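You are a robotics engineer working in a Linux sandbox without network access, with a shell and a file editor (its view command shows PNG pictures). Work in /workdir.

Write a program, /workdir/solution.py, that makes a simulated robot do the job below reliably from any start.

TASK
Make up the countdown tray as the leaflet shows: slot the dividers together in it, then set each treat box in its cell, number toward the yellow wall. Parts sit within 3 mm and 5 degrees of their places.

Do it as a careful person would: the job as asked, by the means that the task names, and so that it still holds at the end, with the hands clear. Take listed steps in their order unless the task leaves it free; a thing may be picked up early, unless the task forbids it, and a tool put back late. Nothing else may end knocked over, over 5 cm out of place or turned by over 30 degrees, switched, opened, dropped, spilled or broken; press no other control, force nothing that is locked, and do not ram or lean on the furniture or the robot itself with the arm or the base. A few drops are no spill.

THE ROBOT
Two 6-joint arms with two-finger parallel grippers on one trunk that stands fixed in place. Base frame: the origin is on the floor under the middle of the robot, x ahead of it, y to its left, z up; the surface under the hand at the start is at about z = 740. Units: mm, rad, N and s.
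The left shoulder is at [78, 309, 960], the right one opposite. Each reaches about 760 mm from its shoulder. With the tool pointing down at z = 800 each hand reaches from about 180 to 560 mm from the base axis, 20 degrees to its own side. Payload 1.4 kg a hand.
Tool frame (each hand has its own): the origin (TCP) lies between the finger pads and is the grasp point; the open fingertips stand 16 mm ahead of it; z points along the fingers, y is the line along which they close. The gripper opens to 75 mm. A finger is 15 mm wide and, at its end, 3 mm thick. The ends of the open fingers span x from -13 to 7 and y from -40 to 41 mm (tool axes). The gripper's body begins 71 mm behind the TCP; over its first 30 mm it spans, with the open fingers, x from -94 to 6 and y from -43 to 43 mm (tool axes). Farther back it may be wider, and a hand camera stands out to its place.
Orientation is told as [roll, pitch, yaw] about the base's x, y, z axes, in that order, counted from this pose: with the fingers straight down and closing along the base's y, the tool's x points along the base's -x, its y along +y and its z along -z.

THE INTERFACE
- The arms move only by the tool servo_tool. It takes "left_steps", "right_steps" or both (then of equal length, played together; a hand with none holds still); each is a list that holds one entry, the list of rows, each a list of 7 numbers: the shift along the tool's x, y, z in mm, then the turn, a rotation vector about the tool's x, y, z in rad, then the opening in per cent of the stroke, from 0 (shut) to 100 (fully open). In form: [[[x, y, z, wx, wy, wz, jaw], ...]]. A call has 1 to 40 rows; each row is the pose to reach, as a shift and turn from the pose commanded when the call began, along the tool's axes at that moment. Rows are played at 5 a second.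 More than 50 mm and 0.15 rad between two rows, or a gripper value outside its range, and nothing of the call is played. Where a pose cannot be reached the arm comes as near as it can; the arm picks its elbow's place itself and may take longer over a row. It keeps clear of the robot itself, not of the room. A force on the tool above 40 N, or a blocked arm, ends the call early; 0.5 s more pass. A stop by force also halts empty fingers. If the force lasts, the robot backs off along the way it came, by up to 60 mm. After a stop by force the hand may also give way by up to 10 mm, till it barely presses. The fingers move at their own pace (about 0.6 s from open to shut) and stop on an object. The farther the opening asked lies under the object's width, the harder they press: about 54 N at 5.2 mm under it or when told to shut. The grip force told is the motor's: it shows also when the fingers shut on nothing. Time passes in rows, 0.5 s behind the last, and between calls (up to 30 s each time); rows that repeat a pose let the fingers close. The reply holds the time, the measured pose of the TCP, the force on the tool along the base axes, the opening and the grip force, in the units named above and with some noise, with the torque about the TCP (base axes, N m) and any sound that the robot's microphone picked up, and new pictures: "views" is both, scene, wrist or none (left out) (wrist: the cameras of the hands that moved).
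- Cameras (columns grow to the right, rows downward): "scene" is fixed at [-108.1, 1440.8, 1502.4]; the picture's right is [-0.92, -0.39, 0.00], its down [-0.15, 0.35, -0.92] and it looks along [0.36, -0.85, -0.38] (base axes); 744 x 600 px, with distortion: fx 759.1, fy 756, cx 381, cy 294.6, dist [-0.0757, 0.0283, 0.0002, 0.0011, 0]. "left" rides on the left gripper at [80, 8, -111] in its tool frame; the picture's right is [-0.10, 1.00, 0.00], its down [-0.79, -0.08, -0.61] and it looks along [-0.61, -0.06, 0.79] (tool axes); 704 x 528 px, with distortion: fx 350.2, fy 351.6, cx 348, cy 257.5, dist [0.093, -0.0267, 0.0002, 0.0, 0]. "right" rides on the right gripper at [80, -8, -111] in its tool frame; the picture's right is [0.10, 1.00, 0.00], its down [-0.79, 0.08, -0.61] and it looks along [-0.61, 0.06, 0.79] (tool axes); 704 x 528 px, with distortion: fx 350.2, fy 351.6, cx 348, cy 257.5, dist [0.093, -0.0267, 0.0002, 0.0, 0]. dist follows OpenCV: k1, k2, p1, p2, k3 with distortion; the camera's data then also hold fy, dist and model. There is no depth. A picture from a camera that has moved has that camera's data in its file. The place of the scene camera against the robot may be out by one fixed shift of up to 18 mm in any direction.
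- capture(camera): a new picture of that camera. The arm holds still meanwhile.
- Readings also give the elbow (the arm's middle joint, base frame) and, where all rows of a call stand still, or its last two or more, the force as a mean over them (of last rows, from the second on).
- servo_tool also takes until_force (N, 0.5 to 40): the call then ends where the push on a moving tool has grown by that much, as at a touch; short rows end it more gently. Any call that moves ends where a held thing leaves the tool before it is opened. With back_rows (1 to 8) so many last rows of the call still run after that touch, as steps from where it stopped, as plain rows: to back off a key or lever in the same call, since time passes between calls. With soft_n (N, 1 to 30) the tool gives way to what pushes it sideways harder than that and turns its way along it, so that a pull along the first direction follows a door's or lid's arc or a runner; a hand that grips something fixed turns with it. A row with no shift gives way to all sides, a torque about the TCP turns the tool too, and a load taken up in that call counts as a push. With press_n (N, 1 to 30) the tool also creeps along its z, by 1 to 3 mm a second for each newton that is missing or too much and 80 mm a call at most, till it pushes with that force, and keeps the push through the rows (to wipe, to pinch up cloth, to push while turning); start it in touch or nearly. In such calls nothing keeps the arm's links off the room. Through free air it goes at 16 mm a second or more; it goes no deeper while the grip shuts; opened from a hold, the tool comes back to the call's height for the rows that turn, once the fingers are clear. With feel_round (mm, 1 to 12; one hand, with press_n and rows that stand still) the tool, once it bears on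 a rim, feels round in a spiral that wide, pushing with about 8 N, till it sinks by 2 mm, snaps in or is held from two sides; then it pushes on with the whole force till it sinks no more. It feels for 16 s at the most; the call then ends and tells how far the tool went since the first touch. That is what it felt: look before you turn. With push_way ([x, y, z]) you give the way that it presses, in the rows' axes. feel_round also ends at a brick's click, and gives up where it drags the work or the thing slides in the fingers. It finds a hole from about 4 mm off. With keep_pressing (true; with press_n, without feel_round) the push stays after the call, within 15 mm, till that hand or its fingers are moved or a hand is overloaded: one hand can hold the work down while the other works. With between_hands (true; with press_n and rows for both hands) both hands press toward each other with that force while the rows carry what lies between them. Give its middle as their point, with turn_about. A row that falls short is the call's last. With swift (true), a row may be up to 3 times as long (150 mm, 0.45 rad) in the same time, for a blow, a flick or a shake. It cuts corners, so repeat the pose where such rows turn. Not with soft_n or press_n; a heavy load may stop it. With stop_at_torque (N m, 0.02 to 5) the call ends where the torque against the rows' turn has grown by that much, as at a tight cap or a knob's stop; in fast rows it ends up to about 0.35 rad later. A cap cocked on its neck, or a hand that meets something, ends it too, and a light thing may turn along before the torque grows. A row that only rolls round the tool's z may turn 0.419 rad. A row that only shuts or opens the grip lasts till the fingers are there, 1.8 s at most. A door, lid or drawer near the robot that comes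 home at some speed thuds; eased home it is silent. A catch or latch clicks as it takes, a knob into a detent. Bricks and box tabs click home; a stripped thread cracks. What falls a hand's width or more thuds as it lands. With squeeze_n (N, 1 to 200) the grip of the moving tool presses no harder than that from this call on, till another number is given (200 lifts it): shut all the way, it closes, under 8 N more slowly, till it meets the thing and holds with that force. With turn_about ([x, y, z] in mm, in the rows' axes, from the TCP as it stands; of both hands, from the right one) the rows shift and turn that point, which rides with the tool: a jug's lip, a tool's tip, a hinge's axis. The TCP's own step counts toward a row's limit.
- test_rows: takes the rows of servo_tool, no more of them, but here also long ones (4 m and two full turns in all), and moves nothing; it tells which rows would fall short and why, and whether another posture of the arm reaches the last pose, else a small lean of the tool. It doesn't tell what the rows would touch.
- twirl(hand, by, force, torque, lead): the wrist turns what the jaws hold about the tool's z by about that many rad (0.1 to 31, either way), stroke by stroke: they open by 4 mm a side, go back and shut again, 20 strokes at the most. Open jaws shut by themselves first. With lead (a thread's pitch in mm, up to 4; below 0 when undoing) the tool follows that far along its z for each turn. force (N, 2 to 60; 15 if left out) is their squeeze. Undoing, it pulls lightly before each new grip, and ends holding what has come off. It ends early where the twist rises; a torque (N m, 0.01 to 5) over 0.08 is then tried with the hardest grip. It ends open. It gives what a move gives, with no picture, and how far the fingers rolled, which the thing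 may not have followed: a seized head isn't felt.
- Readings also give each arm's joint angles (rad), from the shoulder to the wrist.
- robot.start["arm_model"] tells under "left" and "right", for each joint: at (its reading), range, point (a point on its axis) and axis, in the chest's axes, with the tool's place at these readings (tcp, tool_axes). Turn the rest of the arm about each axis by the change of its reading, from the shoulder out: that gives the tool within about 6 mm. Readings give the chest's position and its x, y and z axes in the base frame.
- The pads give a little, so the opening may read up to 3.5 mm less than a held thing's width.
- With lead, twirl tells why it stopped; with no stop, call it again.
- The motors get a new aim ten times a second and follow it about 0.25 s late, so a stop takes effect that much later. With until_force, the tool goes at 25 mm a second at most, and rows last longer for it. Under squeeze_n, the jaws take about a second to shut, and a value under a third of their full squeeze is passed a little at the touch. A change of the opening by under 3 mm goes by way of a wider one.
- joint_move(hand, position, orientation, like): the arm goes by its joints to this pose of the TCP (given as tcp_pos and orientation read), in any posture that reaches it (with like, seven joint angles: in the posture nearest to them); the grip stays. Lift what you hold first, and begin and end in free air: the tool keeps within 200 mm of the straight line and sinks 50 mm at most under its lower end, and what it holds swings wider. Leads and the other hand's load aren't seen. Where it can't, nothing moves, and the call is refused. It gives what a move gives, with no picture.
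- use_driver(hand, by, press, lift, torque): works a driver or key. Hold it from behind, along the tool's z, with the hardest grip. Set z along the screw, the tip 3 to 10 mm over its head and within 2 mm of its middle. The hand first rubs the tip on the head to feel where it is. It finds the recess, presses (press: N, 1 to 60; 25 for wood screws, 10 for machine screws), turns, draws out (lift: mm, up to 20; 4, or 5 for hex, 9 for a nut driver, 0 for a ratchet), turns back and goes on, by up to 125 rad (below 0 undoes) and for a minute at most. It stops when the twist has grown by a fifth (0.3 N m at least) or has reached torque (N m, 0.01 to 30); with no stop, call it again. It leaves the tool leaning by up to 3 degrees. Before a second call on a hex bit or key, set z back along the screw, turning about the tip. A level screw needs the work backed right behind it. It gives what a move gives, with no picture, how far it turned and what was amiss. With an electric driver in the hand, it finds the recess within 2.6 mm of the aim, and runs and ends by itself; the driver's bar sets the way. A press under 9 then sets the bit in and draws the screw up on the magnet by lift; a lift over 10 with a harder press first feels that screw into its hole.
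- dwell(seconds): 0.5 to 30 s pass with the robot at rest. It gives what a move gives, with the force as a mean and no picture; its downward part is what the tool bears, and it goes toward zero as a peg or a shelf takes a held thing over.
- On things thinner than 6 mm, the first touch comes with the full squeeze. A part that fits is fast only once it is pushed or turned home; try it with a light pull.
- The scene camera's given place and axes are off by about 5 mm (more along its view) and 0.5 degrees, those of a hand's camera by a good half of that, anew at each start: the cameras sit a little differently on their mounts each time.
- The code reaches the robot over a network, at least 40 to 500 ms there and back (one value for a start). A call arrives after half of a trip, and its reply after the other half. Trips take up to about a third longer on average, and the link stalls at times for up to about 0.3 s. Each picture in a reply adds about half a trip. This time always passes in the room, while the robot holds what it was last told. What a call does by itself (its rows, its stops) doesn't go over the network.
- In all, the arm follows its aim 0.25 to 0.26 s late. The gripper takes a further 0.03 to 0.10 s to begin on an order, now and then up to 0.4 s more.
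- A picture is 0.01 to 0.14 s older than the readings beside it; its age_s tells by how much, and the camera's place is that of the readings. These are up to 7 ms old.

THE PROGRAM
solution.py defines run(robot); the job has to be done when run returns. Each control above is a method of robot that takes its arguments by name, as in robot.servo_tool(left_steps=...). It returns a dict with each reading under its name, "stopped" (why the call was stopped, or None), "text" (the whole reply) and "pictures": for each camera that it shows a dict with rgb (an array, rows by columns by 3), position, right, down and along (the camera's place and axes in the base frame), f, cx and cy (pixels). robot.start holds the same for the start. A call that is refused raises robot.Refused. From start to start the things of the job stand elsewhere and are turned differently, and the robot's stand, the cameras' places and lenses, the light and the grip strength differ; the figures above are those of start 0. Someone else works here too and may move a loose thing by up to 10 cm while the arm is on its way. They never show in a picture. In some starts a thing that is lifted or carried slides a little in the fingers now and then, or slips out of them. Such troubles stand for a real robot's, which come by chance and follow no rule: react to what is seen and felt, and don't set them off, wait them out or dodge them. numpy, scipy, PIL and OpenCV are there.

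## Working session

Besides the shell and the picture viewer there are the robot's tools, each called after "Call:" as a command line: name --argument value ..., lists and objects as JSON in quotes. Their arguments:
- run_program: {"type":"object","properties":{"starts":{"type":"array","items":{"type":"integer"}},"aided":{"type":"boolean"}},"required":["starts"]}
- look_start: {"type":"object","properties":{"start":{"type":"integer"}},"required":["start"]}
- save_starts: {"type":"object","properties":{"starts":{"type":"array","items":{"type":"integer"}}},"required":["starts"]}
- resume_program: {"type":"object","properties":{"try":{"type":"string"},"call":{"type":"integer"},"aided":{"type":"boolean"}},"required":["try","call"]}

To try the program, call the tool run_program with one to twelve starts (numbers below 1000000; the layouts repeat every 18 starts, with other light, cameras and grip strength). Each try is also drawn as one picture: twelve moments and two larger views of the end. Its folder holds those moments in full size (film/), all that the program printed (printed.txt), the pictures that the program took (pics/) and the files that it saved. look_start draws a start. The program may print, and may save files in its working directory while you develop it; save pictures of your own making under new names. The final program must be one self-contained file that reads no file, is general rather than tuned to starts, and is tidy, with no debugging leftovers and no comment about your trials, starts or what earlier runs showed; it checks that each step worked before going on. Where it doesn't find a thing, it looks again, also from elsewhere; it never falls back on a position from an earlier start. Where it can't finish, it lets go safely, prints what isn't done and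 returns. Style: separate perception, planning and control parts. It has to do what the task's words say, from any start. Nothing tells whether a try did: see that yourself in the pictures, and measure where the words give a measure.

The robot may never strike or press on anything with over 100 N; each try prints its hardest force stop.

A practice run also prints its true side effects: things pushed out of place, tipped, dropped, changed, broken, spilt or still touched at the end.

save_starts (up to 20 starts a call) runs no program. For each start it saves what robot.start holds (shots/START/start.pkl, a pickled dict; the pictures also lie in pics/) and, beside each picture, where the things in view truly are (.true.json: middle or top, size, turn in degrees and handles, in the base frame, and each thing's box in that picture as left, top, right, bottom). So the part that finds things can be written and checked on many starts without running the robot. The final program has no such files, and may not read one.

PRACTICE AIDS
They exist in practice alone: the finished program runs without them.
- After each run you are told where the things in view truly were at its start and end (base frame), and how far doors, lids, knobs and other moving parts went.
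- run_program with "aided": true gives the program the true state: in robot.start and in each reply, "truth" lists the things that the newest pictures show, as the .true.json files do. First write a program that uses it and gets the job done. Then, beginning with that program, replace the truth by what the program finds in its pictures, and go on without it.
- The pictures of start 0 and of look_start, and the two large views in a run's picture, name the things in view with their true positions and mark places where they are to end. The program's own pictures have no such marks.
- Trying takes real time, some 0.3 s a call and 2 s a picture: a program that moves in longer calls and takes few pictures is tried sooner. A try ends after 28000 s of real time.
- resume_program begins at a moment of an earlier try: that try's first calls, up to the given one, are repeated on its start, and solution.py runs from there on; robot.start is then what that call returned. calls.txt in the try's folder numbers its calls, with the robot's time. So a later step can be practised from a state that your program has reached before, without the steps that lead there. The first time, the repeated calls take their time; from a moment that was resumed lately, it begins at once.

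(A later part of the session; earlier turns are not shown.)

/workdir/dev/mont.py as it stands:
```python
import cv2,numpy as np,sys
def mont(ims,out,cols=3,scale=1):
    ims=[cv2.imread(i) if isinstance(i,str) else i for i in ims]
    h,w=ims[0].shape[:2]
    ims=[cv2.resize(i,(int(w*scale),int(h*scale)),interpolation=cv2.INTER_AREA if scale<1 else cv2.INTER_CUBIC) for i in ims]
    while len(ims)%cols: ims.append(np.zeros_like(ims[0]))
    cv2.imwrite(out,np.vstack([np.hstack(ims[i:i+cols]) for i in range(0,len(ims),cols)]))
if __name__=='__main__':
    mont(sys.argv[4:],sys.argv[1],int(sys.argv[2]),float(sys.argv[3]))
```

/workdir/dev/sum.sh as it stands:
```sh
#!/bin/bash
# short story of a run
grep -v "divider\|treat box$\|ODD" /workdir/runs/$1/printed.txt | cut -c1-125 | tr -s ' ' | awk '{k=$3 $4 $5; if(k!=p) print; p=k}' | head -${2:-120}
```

```bash
cd /workdir; cat src/p6_control.py src/p7_work.py
```

```text
# ======================================================================================
# Control: moving one arm and looking through its camera
# ======================================================================================

DITHER = (0.016, -0.014, 0.012, -0.010, 0.008, -0.006, 0.004, -0.002)      # a fading shake that undoes the joints' friction
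DITHER_SHARES = np.array([0.8, 1.0, -1.0, 1.0, 0.6, 0.6])
GLIDE_DITHER = 0.012


class Setback(Exception):
    """A step did not work out; it may be tried again."""


class DeadEnd(Setback):
    """A step that is not worth trying again as things stand."""


def read_tool(reply, hand):
    """The tool's pose in the base frame, as the motors tell it."""
    roll, pitch, yaw = reply[hand + "_orientation"]
    return shift(*reply[hand + "_tcp_pos"]) @ turn(z=yaw) @ turn(y=pitch) @ turn(x=roll) @ frame(DOWN)


def read_camera(picture):
    return frame(squared_up(np.array([picture["right"], picture["down"], picture["along"]], float).T), picture["position"])


class Arm:
    """One arm: plays paths, keeps its model up to date and takes pictures."""

    def __init__(self, robot, hand):
        self.robot, self.hand, self.opening = robot, hand, OPEN
        self.cast = np.full(3, 1 / 3)                # the camera's colour cast
        self.droop = np.zeros(6)                     # how far the joints come to rest short of their command
        self._read(robot.start)
        self.command = self.joints
        self.read_mount = inverse(read_tool(robot.start, hand)) @ read_camera(robot.start["pictures"][hand])
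        axes = [[-0.097 * SIDE[hand], -0.787, -0.609], [0.995, -0.077 * SIDE[hand], -0.06 * SIDE[hand]], [0, -0.612, 0.791]]
        self.model = ArmModel(hand, frame(squared_up(axes), (80, 8 * SIDE[hand], -111.5)))
        self.mount_covariance = adjoint(self.model.mount) @ spread((3, 3, 4), 0.3) @ adjoint(self.model.mount).T

    def _read(self, reply):
        self.joints = backward(self.hand, inverse(arm_root(self.hand)) @ read_tool(reply, self.hand))
        self.gap = reply[self.hand + "_finger_gap"]

    def _arrive(self, reply, centred=False):
        before = self.joints
        self._read(reply)
        self.model.moved(before, self.joints, centred)

    @property
    def pose(self):
        """Where the tool truly is."""
        return self.model.tool(self.joints)

    def anchor(self):
        """Command the present pose outright, so that later rows count from a known pose."""
        self.command = within_range(self.joints)
        pose = arm_root(self.hand) @ forward(self.hand, self.command)
        axes = pose[:3, :3] @ DOWN
        orientation = [math.atan2(axes[2, 1], axes[2, 2]), -math.asin(axes[2, 0]), math.atan2(axes[1, 0], axes[0, 0])]
        try:
            self._arrive(self.robot.joint_move(hand=self.hand, position=pose[:3, 3].tolist(), orientation=orientation,
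                                               like=np.insert(self.command, 2, 0.0).tolist()))
        except self.robot.Refused as refusal:
            print("The", self.hand, "arm refused to hold its pose:", refusal)

    def play(self, path, centred=False, **options):
        """Play a path of joint commands, one to a row."""
        path = [within_range(joints) for joints in path]
        while path:
            part, path = path[:40], path[40:]
            back = inverse(forward(self.hand, self.command))
            rows = [[*pose_step(back @ forward(self.hand, joints)).tolist(), 100 * self.opening / OPEN] for joints in part]
            try:
                reply = self.robot.servo_tool(**{self.hand + "_steps": [rows]}, **options)
            except self.robot.Refused as refusal:
                raise Setback(f"a move was refused: {refusal}") from None
            self._arrive(reply, centred)
            self.command = part[-1]
            if reply["stopped"] or "out of reach" in reply["text"] or np.abs(self.joints - self.command).max() > 0.15:
                self.anchor()
                raise Setback(f"the {self.hand} arm stopped short: {reply['stopped'] or 'pose not reached'}")

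    def rows_through(self, waypoints, speed):
        """Joint commands that lead through these joint readings at no more than this speed."""
        path = [self.command]
        for joints in waypoints:
            start, way = path[-1], within_range(joints + self.droop) - path[-1]
            fine = [forward(self.hand, start + way * share) for share in np.linspace(0, 1, 5)]
            steps = np.array([pose_step(inverse(a) @ b) for a, b in zip(fine, fine[1:])])
            count = math.ceil(4 * max(np.linalg.norm(steps[:, :3], axis=1).max() / (speed / 5),
                                      np.linalg.norm(steps[:, 3:], axis=1).max() / 0.135, 0.01))
            path += [start + way * (row + 1) / count for row in range(count)]
        return path[1:]

    def follow(self, waypoints, speed=220.0, exact=False):
        """Move through joint readings. An exact move ends with a dither and learns the droop."""
        path = self.rows_through(waypoints, speed)
        self.play(path + [path[-1] + swing * DITHER_SHARES for swing in DITHER + (0,) if exact], exact)
        if exact:
            self.droop = np.clip(self.droop + 0.2 * (within_range(waypoints[-1]) - self.joints), -0.025, 0.025)

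    def go(self, *poses, speed=220.0, exact=False):
        self.follow([self.model.joints_for(pose) for pose in poses], speed, exact)

    def miss(self, pose, points):
        """How far these points of the tool frame lie from where the pose would put them; height counts less."""
        return float(np.linalg.norm((apply(self.pose, points) - apply(pose, points)) * (1, 1, 0.3), axis=1).max())

    def settle(self, pose, points, tolerance):
        """Bring these points of the tool frame close to where the pose puts them."""
        for _ in range(3):
            self.go(pose, speed=80, exact=True)
            dbg("      settle %.2f" % self.miss(pose, points), (self.pose - pose)[:3, 3], self.droop * 1000)  # DEV
            if self.miss(pose, points) < tolerance:
                break

    def glide(self, *poses, speed=12.0):
        """Move slowly through these poses, with a dither all the way: the tool keeps to its line and presses softly."""
        path = self.rows_through([self.model.joints_for(pose) for pose in poses], speed)
        swings = [GLIDE_DITHER * (-1) ** (len(path) - row) for row in range(len(path))] + [*DITHER[2:], 0]
        self.play([path[min(row, len(path) - 1)] + swing * DITHER_SHARES for row, swing in enumerate(swings)], True)

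    def approach(self, pose, speed, tolerance=1.2):
        """Glide to a pose, and make up for what the tool falls short of it."""
        aim = pose
        for _ in range(3):
            self.glide(aim, speed=speed)
            error = (self.pose - pose)[:3, 3]
            dbg("      approach", error)  # DEV
            if np.linalg.norm(error) < tolerance:
                break
            aim = shift(*np.clip(-0.6 * error, -3, 3)) @ aim

    def grip(self, opening, **options):
        """Open or shut the fingers, and wait till they are at rest."""
        self.opening = opening
        for _ in range(4):
            before = self.gap
            self.play([self.command], **options)
            if abs(self.gap - before) < 0.5 or options.get("squeeze_n", 200) == 200:
                break

    def capture(self):
        """Take a picture and bring the readings up to its moment; take another if the arm was not at rest yet."""
        for _ in range(3):
            picture = self.robot.capture(camera=self.hand)["pictures"][self.hand]
            before = self.pose
            self.joints = backward(self.hand, inverse(arm_root(self.hand)) @ read_camera(picture) @ inverse(self.read_mount))
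            if np.linalg.norm((self.pose - before)[:3, 3]) < 3:
                break
        return View(picture, self.cast)

    def learn_mount(self, view):
        """Find the camera's place on the hand from the open fingers in a picture."""
        fit = fit_fingers(view, self.hand, self.gap, self.model.mount, self.mount_covariance + spread(0.3, 0.02))
        if fit.inliers >= 35:
            self.model.mount, self.mount_covariance = inverse(fit.pose), fit.covariance
        dbg("mount", fit.inliers)  # DEV

    def learn_board(self, view):
        """Look for the board in a picture and place the arm by it. False if it does not show."""
        camera = self.pose @ self.model.mount
        fit = find_board(view, camera)
        if fit is not None:
            self.model.root = inverse(flat(camera @ fit.pose)) @ self.model.root
            self._observe(fit)
        return fit is not None

    def _observe(self, fit):
        covariance = np.linalg.inv(fit.information + np.linalg.inv(spread(100, 30)))
        self.model.observe(self.joints, inverse(fit.pose), adjoint(fit.pose) @ covariance @ adjoint(fit.pose).T)

    def locate(self, view, tray):
        """Find the camera's pose and the colours for a picture taken at the present joints."""
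        view.hidden = hand_mask(view, self.hand, self.gap, self.model.mount, 3)
        camera, covariance = self.model.camera(self.joints)
        fit = fit_board(view, camera, covariance, tray)
        if not board_fit_is_good(fit):
            fit = fit_board(view, camera, 16 * covariance, tray)
        view.on_board = board_fit_is_good(fit)
        if view.on_board:
            self._observe(fit)
        view.camera = self.pose @ self.model.mount
        grey = mat_grey(fit) if view.on_board else None
        self.cast = self.cast if grey is None else 0.6 * self.cast + 0.4 * grey / grey.sum()
        view.palette = Palette(0.97 * view.level * self.cast if grey is None else grey)
        view.fit = fit  # DEV
        return view


# ---- Both arms at the table ---------------------------------------------------------------------------

def far_lookout(azimuth):
    return np.array([azimuth, 0.3, 1.25, 1.33, math.pi / 2, 0])


def near_lookout(azimuth):
    return np.array([azimuth, -0.15, 1.75, 1.48, math.pi / 2, 0])


PARK = near_lookout(-0.7)
TRAY_LOOKOUTS = [far_lookout(0.35), far_lookout(0.55), near_lookout(0.5), far_lookout(0.1)]
SEARCH_LOOKOUTS = [far_lookout(0.7), far_lookout(0.15), far_lookout(-0.25), far_lookout(-0.75),
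                   near_lookout(-1.0), near_lookout(-0.3), near_lookout(0.3), near_lookout(0.85)]
SIDE_TRIALS = (0.0, 0.0, 0.7, -0.7, 1.3, -1.3)


class Worker:
    """Looks, gets about, takes and lets go, with one arm at a time while the other is parked."""

    def __init__(self, robot):
        self.robot, self.scene = robot, Scene()
        self.arms = {hand: Arm(robot, hand) for hand in ("right", "left")}
        self.models = {hand: arm.model for hand, arm in self.arms.items()}
        self.arm = None                              # the arm at work
        self.load = None                             # the part in its fingers

    def look(self):
        """Take a picture, and follow the tray in it."""
        view = self.arm.locate(self.arm.capture(), self.scene.tray)
        seated = [(part.colour, part.place) for part in self.scene.dividers if part.seated]
        fit = follow_tray(view, self.scene.tray, seated)
        if view.on_board and fit.inliers >= 60:
            if np.linalg.norm((view.camera @ fit.pose - self.scene.tray)[:2, 3]) > 3: say("TRAY JUMP", (view.camera @ fit.pose)[:2, 3], fit.inliers)  # DEV
            self.scene.tray = flat(view.camera @ fit.pose)
        view.tray_edges = fit.inliers
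        dbg("   look", view.on_board, view.fit.inliers, "tray", fit.inliers, len(fit.errors), self.scene.tray[:2, 3], "%.2f" % (heading(self.scene.tray) / DEG))  # DEV
        return view

    def get_bearings(self, arm):
        """Learn an arm's camera and its place against the board."""
        arm.anchor()
        for lookout in TRAY_LOOKOUTS:
            arm.follow([lookout])
            view = arm.capture()
            arm.cast = view.cast = guess_cast(view, arm.pose @ arm.model.mount)
            if lookout is TRAY_LOOKOUTS[0]:
                arm.learn_mount(View(self.robot.start["pictures"][arm.hand], arm.cast))
            arm.learn_mount(view)
            if arm.learn_board(view):
                self.scene.base = arm.model.root @ step_pose(arm.model.state[ArmModel.ROOT]) @ inverse(arm_root(arm.hand))
                return arm.locate(view, self.scene.tray)
        raise Setback(f"the {arm.hand} camera does not find the mat and the tray")

    def survey(self):
        """Look over the whole table with both hands and note where the parts are."""
        views = []
        for arm in self.arms.values():
            views.append(self.get_bearings(arm))
            self.arm = arm
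            for lookout in (far_lookout(-0.4), near_lookout(0.1), PARK):
                arm.follow([clear_of_walls(arm.model, lookout)])
                views.append(self.look())
            self.arm = None
        self.note_rack(views)
        for part in self.scene.boxes:
            fit = max(filter(None, (find_box(view, part.colour) for view in views)), key=box_fit_quality, default=None)
            part.pose = None if fit is None else fit.place
            dbg(part.name, fit and (part.pose[:3, 3], round(heading(part.pose) / DEG - 90), round(lean(part.pose) / DEG), "%.2f" % fit.knob_lead))  # DEV

    def note_rack(self, views):
        """Give each divider that is not placed yet the first free place of the rack that shows its colour."""
        loose = [part for part in self.scene.dividers if not part.seated]
        for part, y in itertools.product(loose, RACK):
            free = all(other.pose is None or abs(y - other.pose[1, 3]) > 10 for other in loose)
            if part.pose is None and free and any(divider_shows(view, shift(y=y), part.colour) for view in views):
                part.pose = shift(y=y)

    def close_views(self, point, distance, axis=(0, 0, 0)):
        """Pictures of a point from up to three sides."""
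        for hand, pose in plan_lookouts(self.scene, self.models, point, distance, axis)[:3]:
            self.use(hand)
            self.travel(pose)
            yield self.look()

    def search_views(self, around):
        """Pictures in which to seek a thing: first of the place where it was, then of the whole table."""
        if around is not None:
            yield from self.close_views(around, 260)
        for hand in sorted(self.arms, key=lambda hand: self.arms[hand] is not self.arm):
            for lookout in SEARCH_LOOKOUTS:
                self.use(hand)
                self.travel_to_posture(lookout)
                yield self.look()

    def seek_tray(self):
        """Look for the tray from above; tells whether it was found."""
        say("SEEK TRAY")  # DEV
        for lookout in TRAY_LOOKOUTS:
            self.travel_to_posture(lookout)
            view = self.look()
            fit = find_tray(view, self.scene.tray)
            if view.on_board and fit.inliers >= 120:
                self.scene.tray = flat(view.camera @ fit.pose)
                return True
        return False

    def use(self, hand):
        """Set this arm to work, and park the other."""
        if self.arm is not self.arms[hand]:
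            self.park()
        self.arm = self.arms[hand]
        return self.arm

    def park(self):
        if self.arm is not None:
            self.travel_to_posture(PARK)
            self.arm = None

    def travel(self, goal, exact=False):
        """Go to a tool pose on a way that is clear for the hand and its load."""
        arm, load = self.arm, self.load
        balls = hand_balls(arm.hand, max(arm.gap, arm.opening))
        if load is not None:
            balls = np.vstack([balls, part_balls(load)])
        route = plan_route(arm.model, arm.pose, goal, balls, self.scene.blocks(load))
        if route is None:
            raise Setback("there is no clear way")
        arm.follow(route, exact=exact)

    def travel_to_posture(self, joints):
        self.travel(self.arm.model.tool(clear_of_walls(self.arm.model, joints)))

    def reaches(self, pose):
        """Whether the arm can bring its load, as it lies in the fingers, into this pose."""
        return joint_margin(self.arm.model.joints_for(pose @ inverse(self.load.held))) > 0

    def hover(self, place):
        """Hold the load at a place over the tray, and see anew where the tray is and how the load is held."""
        part, just_found = self.load, False
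        for _ in range(3):
            goal = self.scene.tray @ place @ inverse(part.held)
            if np.linalg.norm((goal - self.arm.pose)[:3, 3]) > 15:
                self.travel(goal, exact=True)
            view = self.look()
            fit = fit_held(view, self.arm.model.mount, part.gripped, part)
            part.held = fit.held
            dbg("   held", fit.inliers, len(fit.errors), pose_step(inverse(PADS) @ fit.held @ inverse(part.gripped) @ PADS) * [1, 1, 1, 57, 57, 57])  # DEV
            if np.abs(pose_step(inverse(PADS) @ fit.held @ inverse(part.gripped) @ PADS) * [1, 1, 1, 30, 30, 30]).max() > 3: say("SHIFTED", pose_step(inverse(PADS) @ fit.held @ inverse(part.gripped) @ PADS) * [1, 1, 1, 57, 57, 57])  # DEV
            white_boxes = [self.arm.pose @ part.held if box is part else self.scene.tray @ box.place
                           for box in self.scene.boxes if box.colour == "white" and (box.seated or box is part)]
            if just_found or view.tray_edges >= 15 and not tray_is_gone(view, self.scene.tray, white_boxes):
                return
            just_found = self.seek_tray()
        raise Setback("the tray does not show")

    def holds(self, part):
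        return self.arm.opening == 0 and part.grip.gaps[0] < self.arm.gap < part.grip.gaps[1]

    def close_on(self, part, grip, held):
        """Shut the fingers on a part that has the pose `held` in the tool frame."""
        part.grip = grip
        self.arm.grip(0, squeeze_n=grip.squeeze)
        dbg("   gap", self.arm.gap)  # DEV
        if not self.holds(part):
            raise Setback("the fingers did not close on it")
        self.load, part.held, part.gripped = part, held, held

    def foot(self, pose):
        """The middle of the load's underside, in the frame of this pose."""
        return (inverse(pose) @ self.arm.pose @ self.load.held)[:3, 3]

    def lift(self, height):
        """Raise the load gently until its lowest corner is this high over the mat."""
        lowest = apply(self.arm.pose, part_balls(self.load)[:, :3])[:, 2].min()
        self.arm.glide(shift(z=max(0, height - lowest)) @ self.arm.pose, speed=28)

    def let_go(self, opening):
        self.load = None
        self.arm.grip(opening)
        self.arm.go(shift(z=30) @ self.arm.pose if opening < 15 else backed_off(self.arm.pose), speed=80)

    def set_down(self, pose):
        """Set the load on the table or in the rack."""
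        part, arm = self.load, self.arm
        if not self.reaches(pose):
            part.held = part.gripped
        self.travel(shift(z=16) @ pose @ inverse(part.held), exact=part.shape is DIVIDER)
        for sideways in SIDE_TRIALS:
            self.look()
            arm.glide(*(shift(0, sideways, height) @ pose @ inverse(part.held) for height in (14, -2.5)), speed=20)
            dbg("   set down", self.foot(pose))  # DEV
            if part.shape is BOX or self.foot(pose)[2] < 3 or sideways == SIDE_TRIALS[-1]:
                break
            self.lift(pose[2, 3] + 16)
        part.pose = pose
        self.let_go(part.grip.opening if part.shape is BOX else part.grip.release)

    def free_hand(self):
        """After a setback: put back what the hand still holds, or note where it was lost, and draw back."""
        part, arm = self.load, self.arm
        if arm is None:
            return
        if part is not None:
            arm.grip(0)
        if part is not None and self.holds(part):
            if self.scene.in_tray(arm.pose @ part.held, 60):
                self.lift(TRAY[1][2] + 8)
            for pose in self.scene.spare_places(part):
                with contextlib.suppress(Setback):
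                    self.set_down(pose)
                if self.load is None or not self.holds(part):
                    break
            else:
                raise Setback(f"there is no place to put down the {part.name}")
        if arm.opening == 0:
            if part is not None:
                part.lose((arm.pose @ part.held)[:3, 3] * (1, 1, 0))
            self.let_go(min(arm.gap + ON_KNOB.release, OPEN))
```

```bash
cd /workdir; bash dev/sum.sh 015_start112 150; cat dev/devlog.py
```

```text
[96 t222] DROP green treat box [ -55.29 -228.65] [-0.41 -0.91 0.11]
The green treat box: dropped on purpose.
[100 t233] SETBACK dropped on purpose
[103 t236] SEARCH green treat box [ -46.93 -207.39 0. ]
[105 t242] STUDY [ -67.83 -248.22 28.77] [ 0.04 1. -0.02]
[107 t248] study [ -64.93 -226.92 23.28] [-0.04 -1. 0.01] True 97 89 [ 0.65 1. 2.77 289. 0.66]
[107 t248] found [ -64.1 -204.93 23.03] [-0.04 -1. 0.01] False
[107 t248] plan right 32.0 4.4 pitch 48 [ 0. 0. 1. -156.89 182.35 -6. ]
[172 t433] DROP orange treat box [-76.81 43.86] [ 0.05 -0.06 1. ]
The orange treat box: dropped on purpose.
[176 t438] SETBACK dropped on purpose
[179 t441] SEARCH orange treat box [-77.53 43.78 0. ]
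[181 t445] STUDY [-77.49 44.52 32.06] [-0. 0. 1.]
[183 t450] study [-76.67 42.22 55.42] [-0.06 0.1 0.99] False 85 83 [ 0.96 1. 1.35 286. 0.79]
[186 t464] study [-77.46 43.91 54.21] [0. 0. 1.] True 106 68 [ 0.97 1. 1.31 289. 0.8 ]
[186 t464] found [-77.48 43.86 32.21] [0. 0. 1.] False
[186 t464] plan left 32.0 1.7 pitch 32 False
[221 t554] DROP yellow treat box [-0.82 68.12] [-0.1 0.15 0.98]
The yellow treat box: dropped on purpose.
[225 t560] SETBACK dropped on purpose
[228 t564] SEARCH yellow treat box [ 1.66 67.55 0. ]
[235 t584] STUDY [-4.44 44.47 30.39] [0.27 0.64 0.72]
[245 t612] STUDY [-14.24 74.95 52.07] [ 0.4 -0.7 0.59]
[250 t628] study [ 5.48 52.7 50.46] [ 0.91 -0.08 -0.4 ] True 95 66 [ 0.62 -0.34 0.35 289. 1. ]
[255 t647] STUDY [-5.39 20.22 25.52] [ 0.94 0.18 -0.3 ]
[261 t667] study [ 5.37 52.89 50.44] [ 0.35 -0.66 0.66] False 79 55 [ 0.13 1. 0.04 176. 0.83]
The yellow treat box: it is not to be seen.
[294 t746] SETBACK it is not to be seen
[300 t763] CALL stopped in row 8 (right hand): the held thing left the tool; the commanded pose is now the measured one []
The purple treat box: the right arm stopped short: stopped in row 8 (right hand): the held thing left the tool; the commanded
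[301 t764] SETBACK the right arm stopped short: stopped in row 8 (right hand): the held thing left the tool; the commanded po
[304 t767] SEARCH purple treat box [ 58.75 -334.06 0. ]
[306 t769] found [ 94.19 -407.72 -0.05] [0. 0. 1.] False
[313 t787] SHIFTED [-1.24 -0.16 3.03 0.26 1.09 -0.1 ]
[314 t792] missed
[317 t799] SHIFTED [-1.06 -0.14 1.14 0.3 10.43 -1.66]
[318 t804] missed
[319 t808] SEEK TRAY
[330 t836] missed
[333 t843] SEEK TRAY
[344 t875] missed
[346 t878] SEEK TRAY
[357 t909] missed
[359 t912] SEEK TRAY
[370 t943] missed
[372 t947] SEEK TRAY
[383 t978] missed
The purple treat box: it does not enter its cell.
[384 t981] SETBACK it does not enter its cell
The purple treat box: it is not where it was seen.
[393 t997] SETBACK it is not where it was seen
[393 t997] SEARCH purple treat box [ 94.36 -407.87 -0.29]
[395 t1002] STUDY [ 98.33 -406.88 45.44] [-0.04 -0.01 -1. ]
[397 t1009] study [ 96.63 -407.07 24.79] [0.95 0.32 0.02] False 78 63 [ 0.12 1. 0.16 289. 0.72]
[399 t1015] study [ 93.67 -405.51 28.77] [0.93 0.35 0.04] False 92 90 [ 0.16 0.24 0.23 289. 1. ]
[401 t1020] study [ 97.15 -407.63 22.81] [ 0.08 0.05 -1. ] False 86 85 [ 0.8 -0.76 0.24 289. 1. ]
[401 t1020] found [ 95.38 -408.79 44.7 ] [ 0.08 0.05 -1. ] False
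The purple treat box: it is out of reach.
[401 t1020] SETBACK it is out of reach
[401 t1020] SEARCH purple treat box [ 95.38 -408.79 44.7 ]
[403 t1029] STUDY [ 101.9 -407.05 40.25] [-0.05 0.01 -1. ]
[407 t1044] study [ 98.55 -407.07 21.96] [-0.04 0. -1. ] True 87 82 [ 0.7 -0.52 0.48 283. 1. ]
[407 t1044] found [ 99.5 -407.12 43.94] [-0.04 0. -1. ] False
[407 t1044] plan right 75.0 7.6 pitch -45 [ 0. 1. 0. -168. -286.31 17.5 ]
The purple treat box: it is not where it was seen.
[409 t1055] SETBACK it is not where it was seen
[409 t1055] SEARCH purple treat box [ 99.5 -407.12 43.94]
[411 t1062] STUDY [ 102.09 -406.65 39.59] [-0.05 0.01 -1. ]
[413 t1069] study [ 96.71 -406.97 25.04] [0.95 0.32 0.01] False 77 68 [ 0.13 1. 0.26 289. 0.71]
[415 t1076] study [ 96.56 -407.27 23.05] [0.95 0.31 0. ] True 98 90 [ 0.53 -0.23 0.34 289. 1. ]
[415 t1076] found [ 75.67 -414.17 22.96] [0.95 0.31 0. ] False
[415 t1076] plan right 75.0 7.6 pitch 60 [ 0.5 0.87 0. -179. 256.2 17.5 ]
[427 t1112] plan left 32.0 4.4 pitch 56 False
[435 t1144] SEEK TRAY
[440 t1160] missed
[442 t1163] SEEK TRAY
[447 t1179] missed
[448 t1183] SEEK TRAY
[452 t1194] SHIFTED [-2.07 0.24 -3.88 -1.66 0.76 0.14]
[452 t1194] SEEK TRAY
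[456 t1205] SHIFTED [-1.97 0.2 -4.02 -1.67 0.89 0.14]
[471 t1240] DROP black treat box [ 77.55 -207.81] [-0.73 -0.66 0.17]
The black treat box: dropped on purpose.
[476 t1253] SETBACK dropped on purpose
[479 t1256] SEARCH black treat box [ 91.12 -192.61 0. ]
[481 t1262] found [ 103.98 -183.65 -0.13] [-0. -0. 1.] False
[489 t1280] SEEK TRAY
[514 t1340] DROP pink treat box [57.39 26.35] [-0.24 -0.06 0.97]
The pink treat box: dropped on purpose.
[518 t1348] SETBACK dropped on purpose
[521 t1351] SEARCH pink treat box [61.14 29.32 0. ]
[524 t1360] STUDY [60. 22.99 56.54] [-0.48 0.07 0.88]
[526 t1366] study [65.46 27.15 64.29] [ 0.32 0.92 -0.22] True 81 52 [ 0.36 -0.08 0.35 289. 1. ]
[529 t1378] study [52.6 23.43 78.19] [-0.62 0.16 0.77] True 103 76 [ 0.98 0.94 1.41 282. 0.84]
[529 t1378] found [66.17 19.98 61.22] [-0.62 0.16 0.77] False
[529 t1378] plan right 32.0 0.6 pitch 8 False
[532 t1396] MOVED pink treat box [-8.06 2.61 0.31 4.18 10.11 1.08]
[532 t1396] plan right 32.0 0.6 pitch 8 False
[557 t1459] missed
[561 t1471] SEEK TRAY
[572 t1500] missed
The teal treat box: it does not enter its cell.
[585 t1535] SETBACK it does not enter its cell
[601 t1571] missed
[605 t1582] SEEK TRAY
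[616 t1610] missed
The teal treat box: it does not enter its cell.
[629 t1646] SETBACK it does not enter its cell
[645 t1680] missed
[649 t1692] SEEK TRAY
[660 t1719] missed
The teal treat box: it does not enter its cell.
[673 t1754] SETBACK it does not enter its cell
[688 t1788] missed
[692 t1799] SEEK TRAY
[703 t1828] missed
The teal treat box: it does not enter its cell.
[716 t1863] SETBACK it does not enter its cell
[732 t1900] missed
[736 t1911] SEEK TRAY
[747 t1938] missed
The teal treat box: it does not enter its cell.
[760 t1972] SETBACK it does not enter its cell
[776 t2009] missed
[780 t2020] SEEK TRAY
[791 t2049] missed
The teal treat box: it does not enter its cell.
[804 t2084] SETBACK it does not enter its cell
[819 t2117] SEEK TRAY
[830 t2145] missed
[834 t2156] SEEK TRAY
[845 t2185] missed
[853 t2204] SEEK TRAY
[864 t2234] missed
The teal treat box: it does not enter its cell.
[868 t2245] SETBACK it does not enter its cell
[877 t2262] seated purple shown 0.66 sup 0.00 col 0.00 knob 0.00 [ 0. 0. -0. 0. -0. -0.]
[877 t2262] SEARCH yellow treat box [ 1.66 67.55 0. ]
[880 t2270] STUDY [39.14 55.63 -9.02] [-0.14 0.25 0.96]
[882 t2274] study [31.36 64.02 22.02] [ 0.15 -0.31 -0.94] True 74 69 [ 0.94 -1. 0. 289. 1. ]
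[882 t2274] found [28.14 70.94 42.65] [ 0.15 -0.31 -0.94] False
The yellow treat box: it is out of reach.
[882 t2274] SETBACK it is out of reach
[882 t2274] SEARCH yellow treat box [28.14 70.94 42.65]
[884 t2284] STUDY [29.55 68.71 38.55] [ 0.15 -0.33 -0.93]
[886 t2287] study [32.49 61.39 18.09] [-0. -0.32 -0.95] False 79 78 [ 0.88 -0.85 0.15 289. 1. ]
[888 t2292] study [21.39 67.74 36.04] [-0.03 -0.47 -0.88] False 76 76 [ 0.98 -0.89 0.11 286. 0.95]
[890 t2299] found [32.55 68.33 38.97] [-0. -0.32 -0.95] False
The yellow treat box: it is out of reach.
[890 t2299] SETBACK it is out of reach


# ---- DEV ONLY
import pickle as _pk, time as _time, traceback as _tb, copy as _copy, sys as _sys
_SEEN=set();_DBG=[];_VIEWS={};LOG=None
def dbg(*a): _DBG.append('%4d '%(len(LOG.log)-1 if LOG else 0)+' '.join(str(x) for x in a))
def say(*a):
    dbg(*a);print('[%d t%.0f]'%(len(LOG.log)-1,LOG.now()),*a)
class _Log:
    def __init__(s,r): s._r=r;s.start=r.start;s.Refused=r.Refused;s.log=[('start',{},r.start)];s.t0=_time.time()
    def now(s): return [e[2]['t'] for e in s.log if 't' in e[2]][-1]
    def __getattr__(s,n):
        def f(**k):
            r=getattr(s._r,n)(**k);s.log.append((n,k,dict(r)))
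            if r.get('stopped') or 'sound' in r.get('text','') or 'heard' in r.get('text',''): say('   CALL',r.get('stopped'),[l for l in r['text'].split('\n') if 'sound' in l or 'heard' in l])
            odd=[l for l in r.get('text','').split('\n') if not l.startswith(('left_','right_','t:','chest','taken','stop')) and 'joints allow' not in l]
            if odd and odd[0][:30] not in _SEEN: _SEEN.add(odd[0][:30]);say('   ODD',odd)
            return r
        return f
_look=Worker.look
def _look2(self):
    v=_look(self);arm=self.arm
    _VIEWS[len(LOG.log)-1]=dict(pic=LOG.log[-1][2]['pictures'][arm.hand],h=arm.hand,gap=arm.gap,mount=arm.model.mount,camera=v.camera,grey=v.palette.grey,tray=self.scene.tray,tool=arm.pose,on_board=v.on_board,fits=[],caller=_sys._getframe(1).f_code.co_name,model=_copy.deepcopy(arm.model.__dict__),joints=arm.joints,
        parts=[_copy.deepcopy({k:x for k,x in p.__dict__.items() if k!="grip"}) for p in self.scene.dividers+self.scene.boxes],base=self.scene.base,load=self.load and self.load.name)
    return v
Worker.look=_look2
_run=run
def run(robot):
    np.set_printoptions(precision=2,suppress=True,linewidth=200)
    global LOG
    LOG=_Log(robot)
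    try: _run(LOG)
    except Exception: print(_tb.format_exc())
    finally:
        open('debug.txt','w').write('\n'.join(_DBG)+'\n')
        _pk.dump((LOG.log,_VIEWS),open('log.pkl','wb'));print('real',round(_time.time()-LOG.t0),'cpu',round(_time.process_time()),'calls',len(LOG.log),'pics',sum(e[0]=='capture' for e in LOG.log))
```

View /workdir/runs/015_start112/film.png

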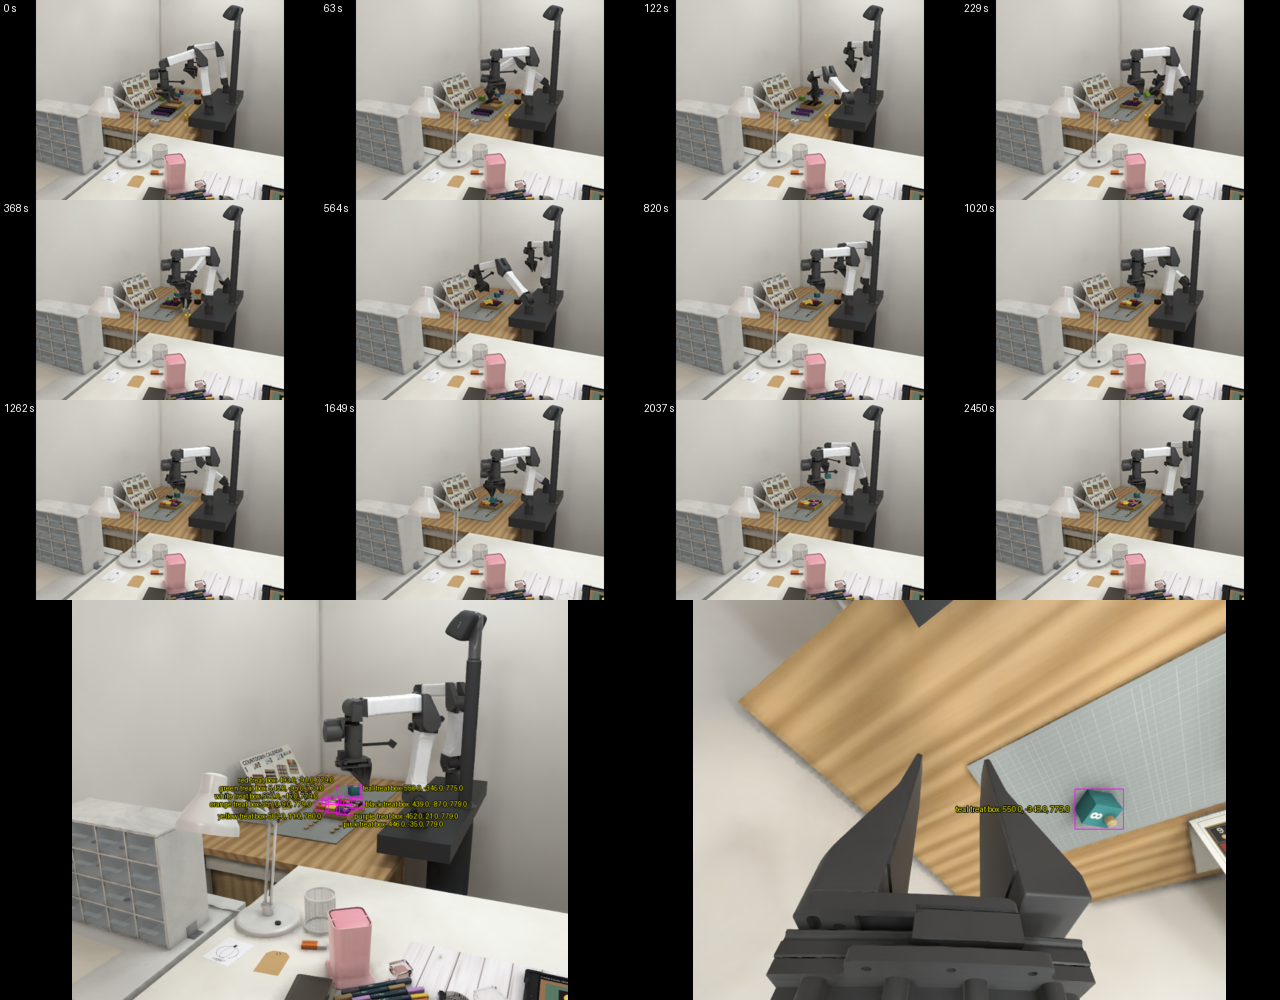

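```bash
cd /workdir; cat dev/pic.py dev/pic2.py; grep -n "look " runs/015_start112/debug.txt | awk '$1>=221 && $1<=475' | cut -c1-100 | head -90
```

```text
import pickle,sys,cv2,numpy as np
sys.path.insert(0,'/workdir/dev')
from mont import mont
import glob
L=pickle.load(open(glob.glob('/workdir/runs/%s*'%sys.argv[1])[0]+'/log.pkl','rb'))
L=L[0] if isinstance(L,tuple) else L
cols=int(sys.argv[2]);sc=float(sys.argv[3]);crop=eval(sys.argv[4]);ims=[]
for i in map(int,sys.argv[5:]):
    im=list(L[i][2]['pictures'].values())[0]['rgb'][...,::-1].copy()
    im=(255*(im/255.)**0.8).astype(np.uint8)
    if crop: im=im[crop[1]:crop[3],crop[0]:crop[2]].copy()
    cv2.putText(im,str(i),(3,14),0,.5,(0,0,255),1);ims.append(im)
mont(ims,'/workdir/pics/a.png',cols,sc)
import cv2,glob,sys,os
sys.path.insert(0,'/workdir/dev')
from mont import mont
ims=[]
for a in sys.argv[1:]:
    r,i=a.split(':');d=glob.glob('/workdir/runs/'+r+'*')[0]
    P=sorted(glob.glob(d+'/pics/*.png'),key=lambda f:int(os.path.basename(f).split('_')[0]))[3:]
    C=[int(l.split()[0]) for l in open(d+'/calls.txt') if 'capture' in l]
    im=cv2.imread(P[C.index(int(i))])[:380].copy();cv2.putText(im,a,(3,14),0,.5,(0,0,255),1);ims.append(im)
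mont(ims,'/workdir/pics/a.png',3,0.8)
3:   5    look True 890 tray 4 4 [0. 0.] 0.00
22:  20    look True 389 tray 157 157 [-0.22  0.37] -0.08
26:  23    look True 211 tray 121 126 [-0.2   0.24] -0.15
29:  26    look True 407 tray 194 203 [-0.14 -0.27] -0.00
40:  36    look True 251 tray 176 178 [ 0.26 -0.76] 0.09
44:  39    look True 670 tray 152 165 [ 0.2  -0.28] 0.07
225: 216    look True 1031 tray 184 194 [ 0.91 -0.2 ] -0.00
229: 219    look True 136 tray 117 122 [ 0.73 -0.18] 0.07
237: 230    look False 97 tray 1 1 [ 0.73 -0.18] 0.07
239: 232    look True 1149 tray 183 226 [ 0.86 -0.01] 0.01
241: 235    look True 741 tray 145 161 [ 0.68 -0.23] 0.09
244: 238    look True 691 tray 267 295 [ 0.77 -0.28] -0.04
246: 240    look True 1063 tray 197 219 [ 0.76 -0.26] -0.07
248: 243    look False 282 tray 98 99 [ 0.76 -0.26] -0.07
250: 245    look True 1207 tray 246 278 [ 0.58 -0.23] -0.05
253: 248    look True 753 tray 129 151 [ 0.81 -0.41] -0.00
255: 250    look True 895 tray 100 117 [ 1.07 -0.21] 0.04
258: 253    look True 1278 tray 210 219 [ 0.82 -0.28] -0.04
260: 255    look True 1079 tray 232 253 [ 0.69 -0.29] -0.01
263: 258    look True 766 tray 141 168 [ 0.46 -0.22] 0.01
265: 261    look True 792 tray 145 164 [ 0.44 -0.16] -0.14
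268: 264    look True 597 tray 118 138 [ 0.32 -0.22] 0.15
270: 267    look True 751 tray 0 0 [ 0.32 -0.22] 0.15
272: 269    look True 481 tray 0 0 [ 0.32 -0.22] 0.15
274: 271    look True 509 tray 0 0 [ 0.32 -0.22] 0.15
276: 273    look True 819 tray 114 120 [ 0.46 -0.23] -0.05
278: 275    look True 461 tray 148 191 [ 0.33 -0.12] 0.01
280: 277    look True 760 tray 80 98 [ 0.25 -0.36] 0.02
282: 280    look True 735 tray 222 236 [ 0.57 -0.24] 0.02
284: 282    look True 1267 tray 299 319 [ 0.59 -0.12] 0.01
286: 284    look True 1092 tray 94 103 [0.58 0.07] 0.04
288: 286    look True 460 tray 0 0 [0.58 0.07] 0.04
290: 288    look True 642 tray 0 0 [0.58 0.07] 0.04
292: 290    look True 789 tray 214 230 [ 0.43 -0.06] 0.05
294: 292    look True 976 tray 187 190 [ 0.34 -0.04] -0.02
296: 294    look True 715 tray 182 200 [ 0.21 -0.25] 0.07
301: 296    look True 792 tray 7 9 [ 0.21 -0.25] 0.07
310: 306    look True 1027 tray 21 21 [ 0.21 -0.25] 0.07
314: 308    look True 616 tray 0 0 [ 0.21 -0.25] 0.07
319: 313    look True 772 tray 16 22 [ 0.21 -0.25] 0.07
324: 317    look True 666 tray 15 18 [ 0.21 -0.25] 0.07
330: 321    look True 1056 tray 156 172 [1.22 1.42] -0.21
331: 323    look True 977 tray 89 92 [1.26 1.55] -0.16
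332: 325    look True 975 tray 79 94 [1.33 1.56] -0.36
333: 327    look True 860 tray 303 323 [1.25 1.59] -0.19
334: 329    look True 633 tray 47 55 [1.25 1.58] -0.18
338: 333    look True 769 tray 11 22 [1.25 1.58] -0.18
341: 335    look True 1017 tray 173 194 [3.08 2.93] -0.75
342: 337    look True 966 tray 104 104 [3.13 2.92] -0.77
343: 339    look True 974 tray 71 86 [3.51 2.91] -0.73
344: 341    look True 789 tray 289 297 [3.2  2.89] -0.80
345: 343    look True 619 tray 17 19 [3.2  2.88] -0.81
349: 346    look True 575 tray 14 20 [3.2  2.88] -0.81
352: 348    look True 1023 tray 164 183 [3.41 3.19] -0.85
353: 350    look True 954 tray 101 101 [3.48 3.09] -0.86
354: 352    look True 954 tray 72 85 [3.72 3.32] -0.82
355: 354    look True 779 tray 292 305 [3.51 3.15] -0.85
356: 356    look True 646 tray 14 17 [3.51 3.13] -0.85
360: 359    look True 563 tray 11 16 [3.51 3.13] -0.85
363: 361    look True 1025 tray 173 190 [3.66 3.51] -0.93
364: 363    look True 943 tray 100 101 [3.79 3.45] -0.89
365: 365    look True 949 tray 79 90 [4.06 3.73] -0.87
366: 367    look True 787 tray 290 304 [3.76 3.44] -0.91
367: 369    look True 657 tray 16 21 [3.75 3.42] -0.91
371: 372    look True 613 tray 13 19 [3.75 3.42] -0.91
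374: 374    look True 1046 tray 168 186 [3.94 3.63] -0.96
375: 376    look True 954 tray 94 95 [4.04 3.52] -0.92
376: 378    look True 958 tray 57 76 [4.04 3.52] -0.92
377: 380    look True 803 tray 295 307 [4.06 3.6 ] -0.95
378: 382    look True 751 tray 36 41 [4.06 3.6 ] -0.95
384: 388    look True 371 tray 0 0 [4.06 3.6 ] -0.95
387: 393    look True 752 tray 74 104 [4.35 3.38] -1.11
393: 395    look True 596 tray 0 0 [4.35 3.38] -1.11
396: 397    look True 600 tray 0 0 [4.35 3.38] -1.11
399: 399    look True 313 tray 0 0 [4.35 3.38] -1.11
402: 401    look True 466 tray 0 0 [4.35 3.38] -1.11
409: 403    look True 618 tray 0 0 [4.35 3.38] -1.11
412: 405    look True 573 tray 0 0 [4.35 3.38] -1.11
414: 407    look True 440 tray 0 0 [4.35 3.38] -1.11
419: 409    look True 352 tray 0 0 [4.35 3.38] -1.11
425: 411    look True 641 tray 0 0 [4.35 3.38] -1.11
428: 413    look True 535 tray 0 0 [4.35 3.38] -1.11
431: 415    look True 450 tray 0 0 [4.35 3.38] -1.11
436: 417    look True 449 tray 0 0 [4.35 3.38] -1.11
442: 424    look True 278 tray 0 0 [4.35 3.38] -1.11
445: 430    look True 493 tray 0 0 [4.35 3.38] -1.11
451: 435    look True 220 tray 13 14 [4.35 3.38] -1.11
454: 437    look True 865 tray 222 262 [4.27 3.73] -1.00
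455: 439    look True 227 tray 0 0 [6.92 2.22] -2.70
459: 442    look True 123 tray 1 3 [6.92 2.22] -2.70
```

```bash
cd /workdir; python dev/pic.py 015_start112 3 0.62 None 235 238 245 250 313 388 393 435 439 442 447 452; sed -n '445,500p' runs/015_start112/debug.txt | cut -c1-140
```

```text
 430    look True 493 tray 0 0 [4.35 3.38] -1.11
 430    fallen shown 1.00 sup 0.77 col 1.00 [-1.37 -1.54  2.37  0.01  0.83 -0.03]
 430    spot [(0.8, True, array([-176.,  257.,   19.]))]
 431       approach [-0.94  0.35 -1.  ]
 432       approach [-0.26 -0.11 -0.04]
 433    gap 13.2
 435    look True 220 tray 13 14 [4.35 3.38] -1.11
 435    held 69 87 [-0.87  0.12 -0.29  0.8  -1.52 -0.91]
 435 SEEK TRAY
 437    look True 865 tray 222 262 [4.27 3.73] -1.00
 439    look True 227 tray 0 0 [6.92 2.22] -2.70
 439    held 77 92 [-0.88  0.09 -0.23  0.26 -1.38 -0.93]
 440       box [15.67 -8.45 50.12 -1.99 -4.28  0.56]
 440    missed
 442    look True 123 tray 1 3 [6.92 2.22] -2.70
 442    held 68 69 [-1.14 -0.06 -0.62 -0.18  3.89 -0.6 ]
 442 SEEK TRAY
 444    look True 865 tray 153 216 [7.06 2.08] -2.65
 446    look True 111 tray 0 2 [7.37 1.85] -2.82
 446    held 68 71 [-1.17  0.32 -0.43  0.48  3.85 -0.18]
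 447       box [16.66 -7.93 50.6  -2.12 -4.58  0.91]
 447    missed
 448 SEEK TRAY
 450    look True 850 tray 152 209 [7.38 1.85] -2.80
 452    look True 120 tray 2 3 [7.47 1.8 ] -2.85
 452    held 45 50 [-2.07  0.24 -3.88 -1.66  0.76  0.14]
 452 SHIFTED [-2.07  0.24 -3.88 -1.66  0.76  0.14]
 452 SEEK TRAY
 454    look True 858 tray 150 212 [7.53 1.83] -2.79
 456    look True 215 tray 30 44 [-46.12   4.46] 0.04
 456    held 43 47 [-1.97  0.2  -4.02 -1.67  0.89  0.14]
 456 SHIFTED [-1.97  0.2  -4.02 -1.67  0.89  0.14]
 457       box [ 0.09  0.45 22.4   0.02 -0.27  0.12]
 458       box [ 1.26  0.2   2.39  0.07 -0.45  0.2 ]
 459       approach [ 1.03 -0.15  2.12]
 460       approach [ 0.2  -0.84  2.04]
 461       approach [ 1.12 -0.4   2.09]
 464    look True 266 tray 72 116 [-46.16   4.11] -0.44
 464    seated purple shown 1.00 sup 1.15 col 1.00 knob 1.00 [-0.22 -1.08 -0.71  0.09 -0.41  0.13]
 464 black treat box
 464   plan right 32.0 1.6 pitch -10 False
 467    look True 763 tray 36 37 [-46.16   4.11] -0.44
 467    box shown 0.96 sup 1.16 col 1.00 knob 1.00 lead 1.39 [ 0.35  0.4   0.05  0.07 -0.07 -0.19]
 468       approach [ 1.94  0.39 -0.83]
 469       approach [ 1.34  0.21 -0.58]
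 470       approach [ 1.34  0.32 -0.62]
 471    gap 13.4
 471 DROP black treat box [  77.55 -207.81] [-0.73 -0.66  0.17]
 476 SETBACK dropped on purpose
 476 black treat box
 479 SEARCH black treat box [  91.12 -192.61    0.  ]
 481    look True 906 tray 24 24 [-46.16   4.11] -0.44
 481    spot [(1.11, False, array([ 104., -184.,   -0.])), (1.11, True, array([ 105., -184.,   -1.]))]
 481    found [ 103.98 -183.65   -0.13] [-0. -0.  1.] False
 481   plan right 32.0 1.0 pitch 16 False
 483    look True 560 tray 0 0 [-46.16   4.11] -0.44Traceback (most recent call last):
  File "/workdir/dev/pic.py", line 9, in <module>
    im=list(L[i][2]['pictures'].values())[0]['rgb'][...,::-1].copy()
       ~~~~~~~~~~~~~~~~~~~~~~~~~~~~~~~~~~^^^
IndexError: list index out of range
```

View /workdir/pics/a.png

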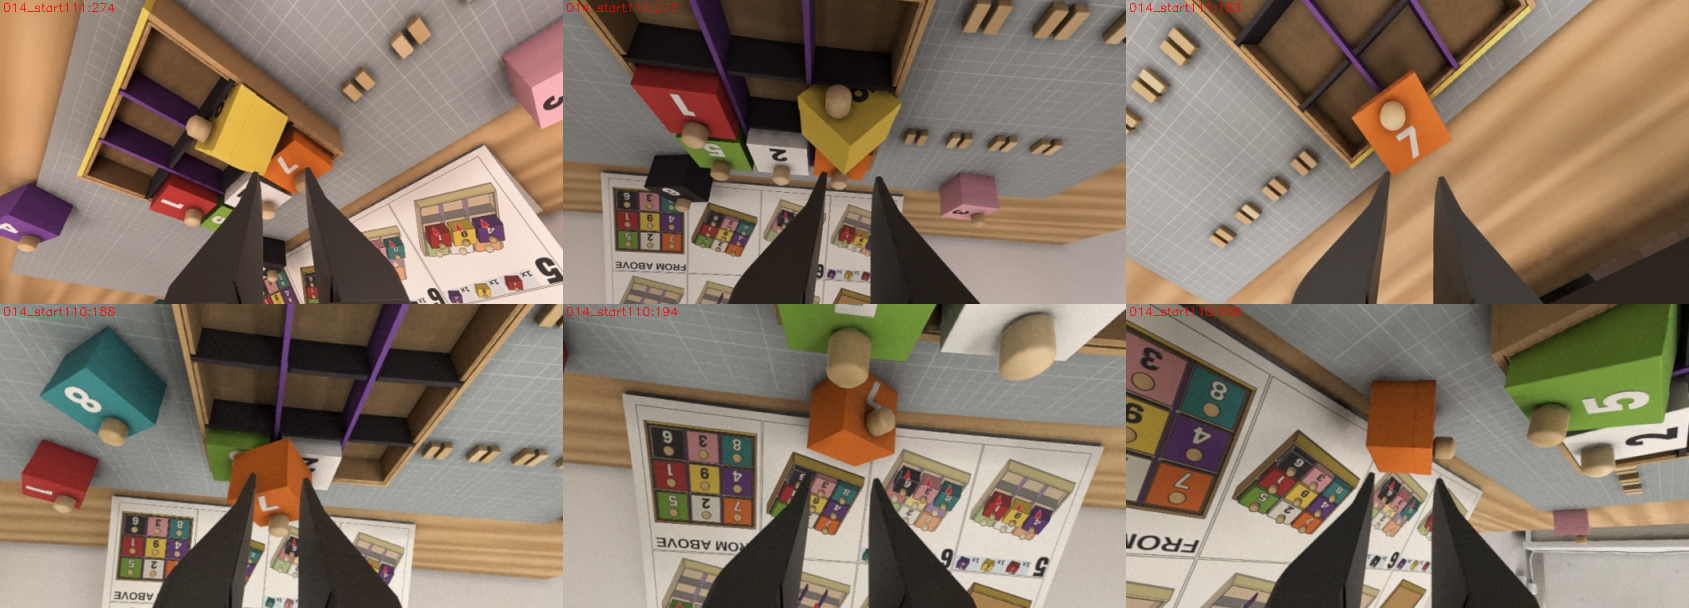

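```bash
cd /workdir; python dev/pic2.py 015_start112:{235,238,245,250,313,393,435,439,456}
```

```text
(no output)
```

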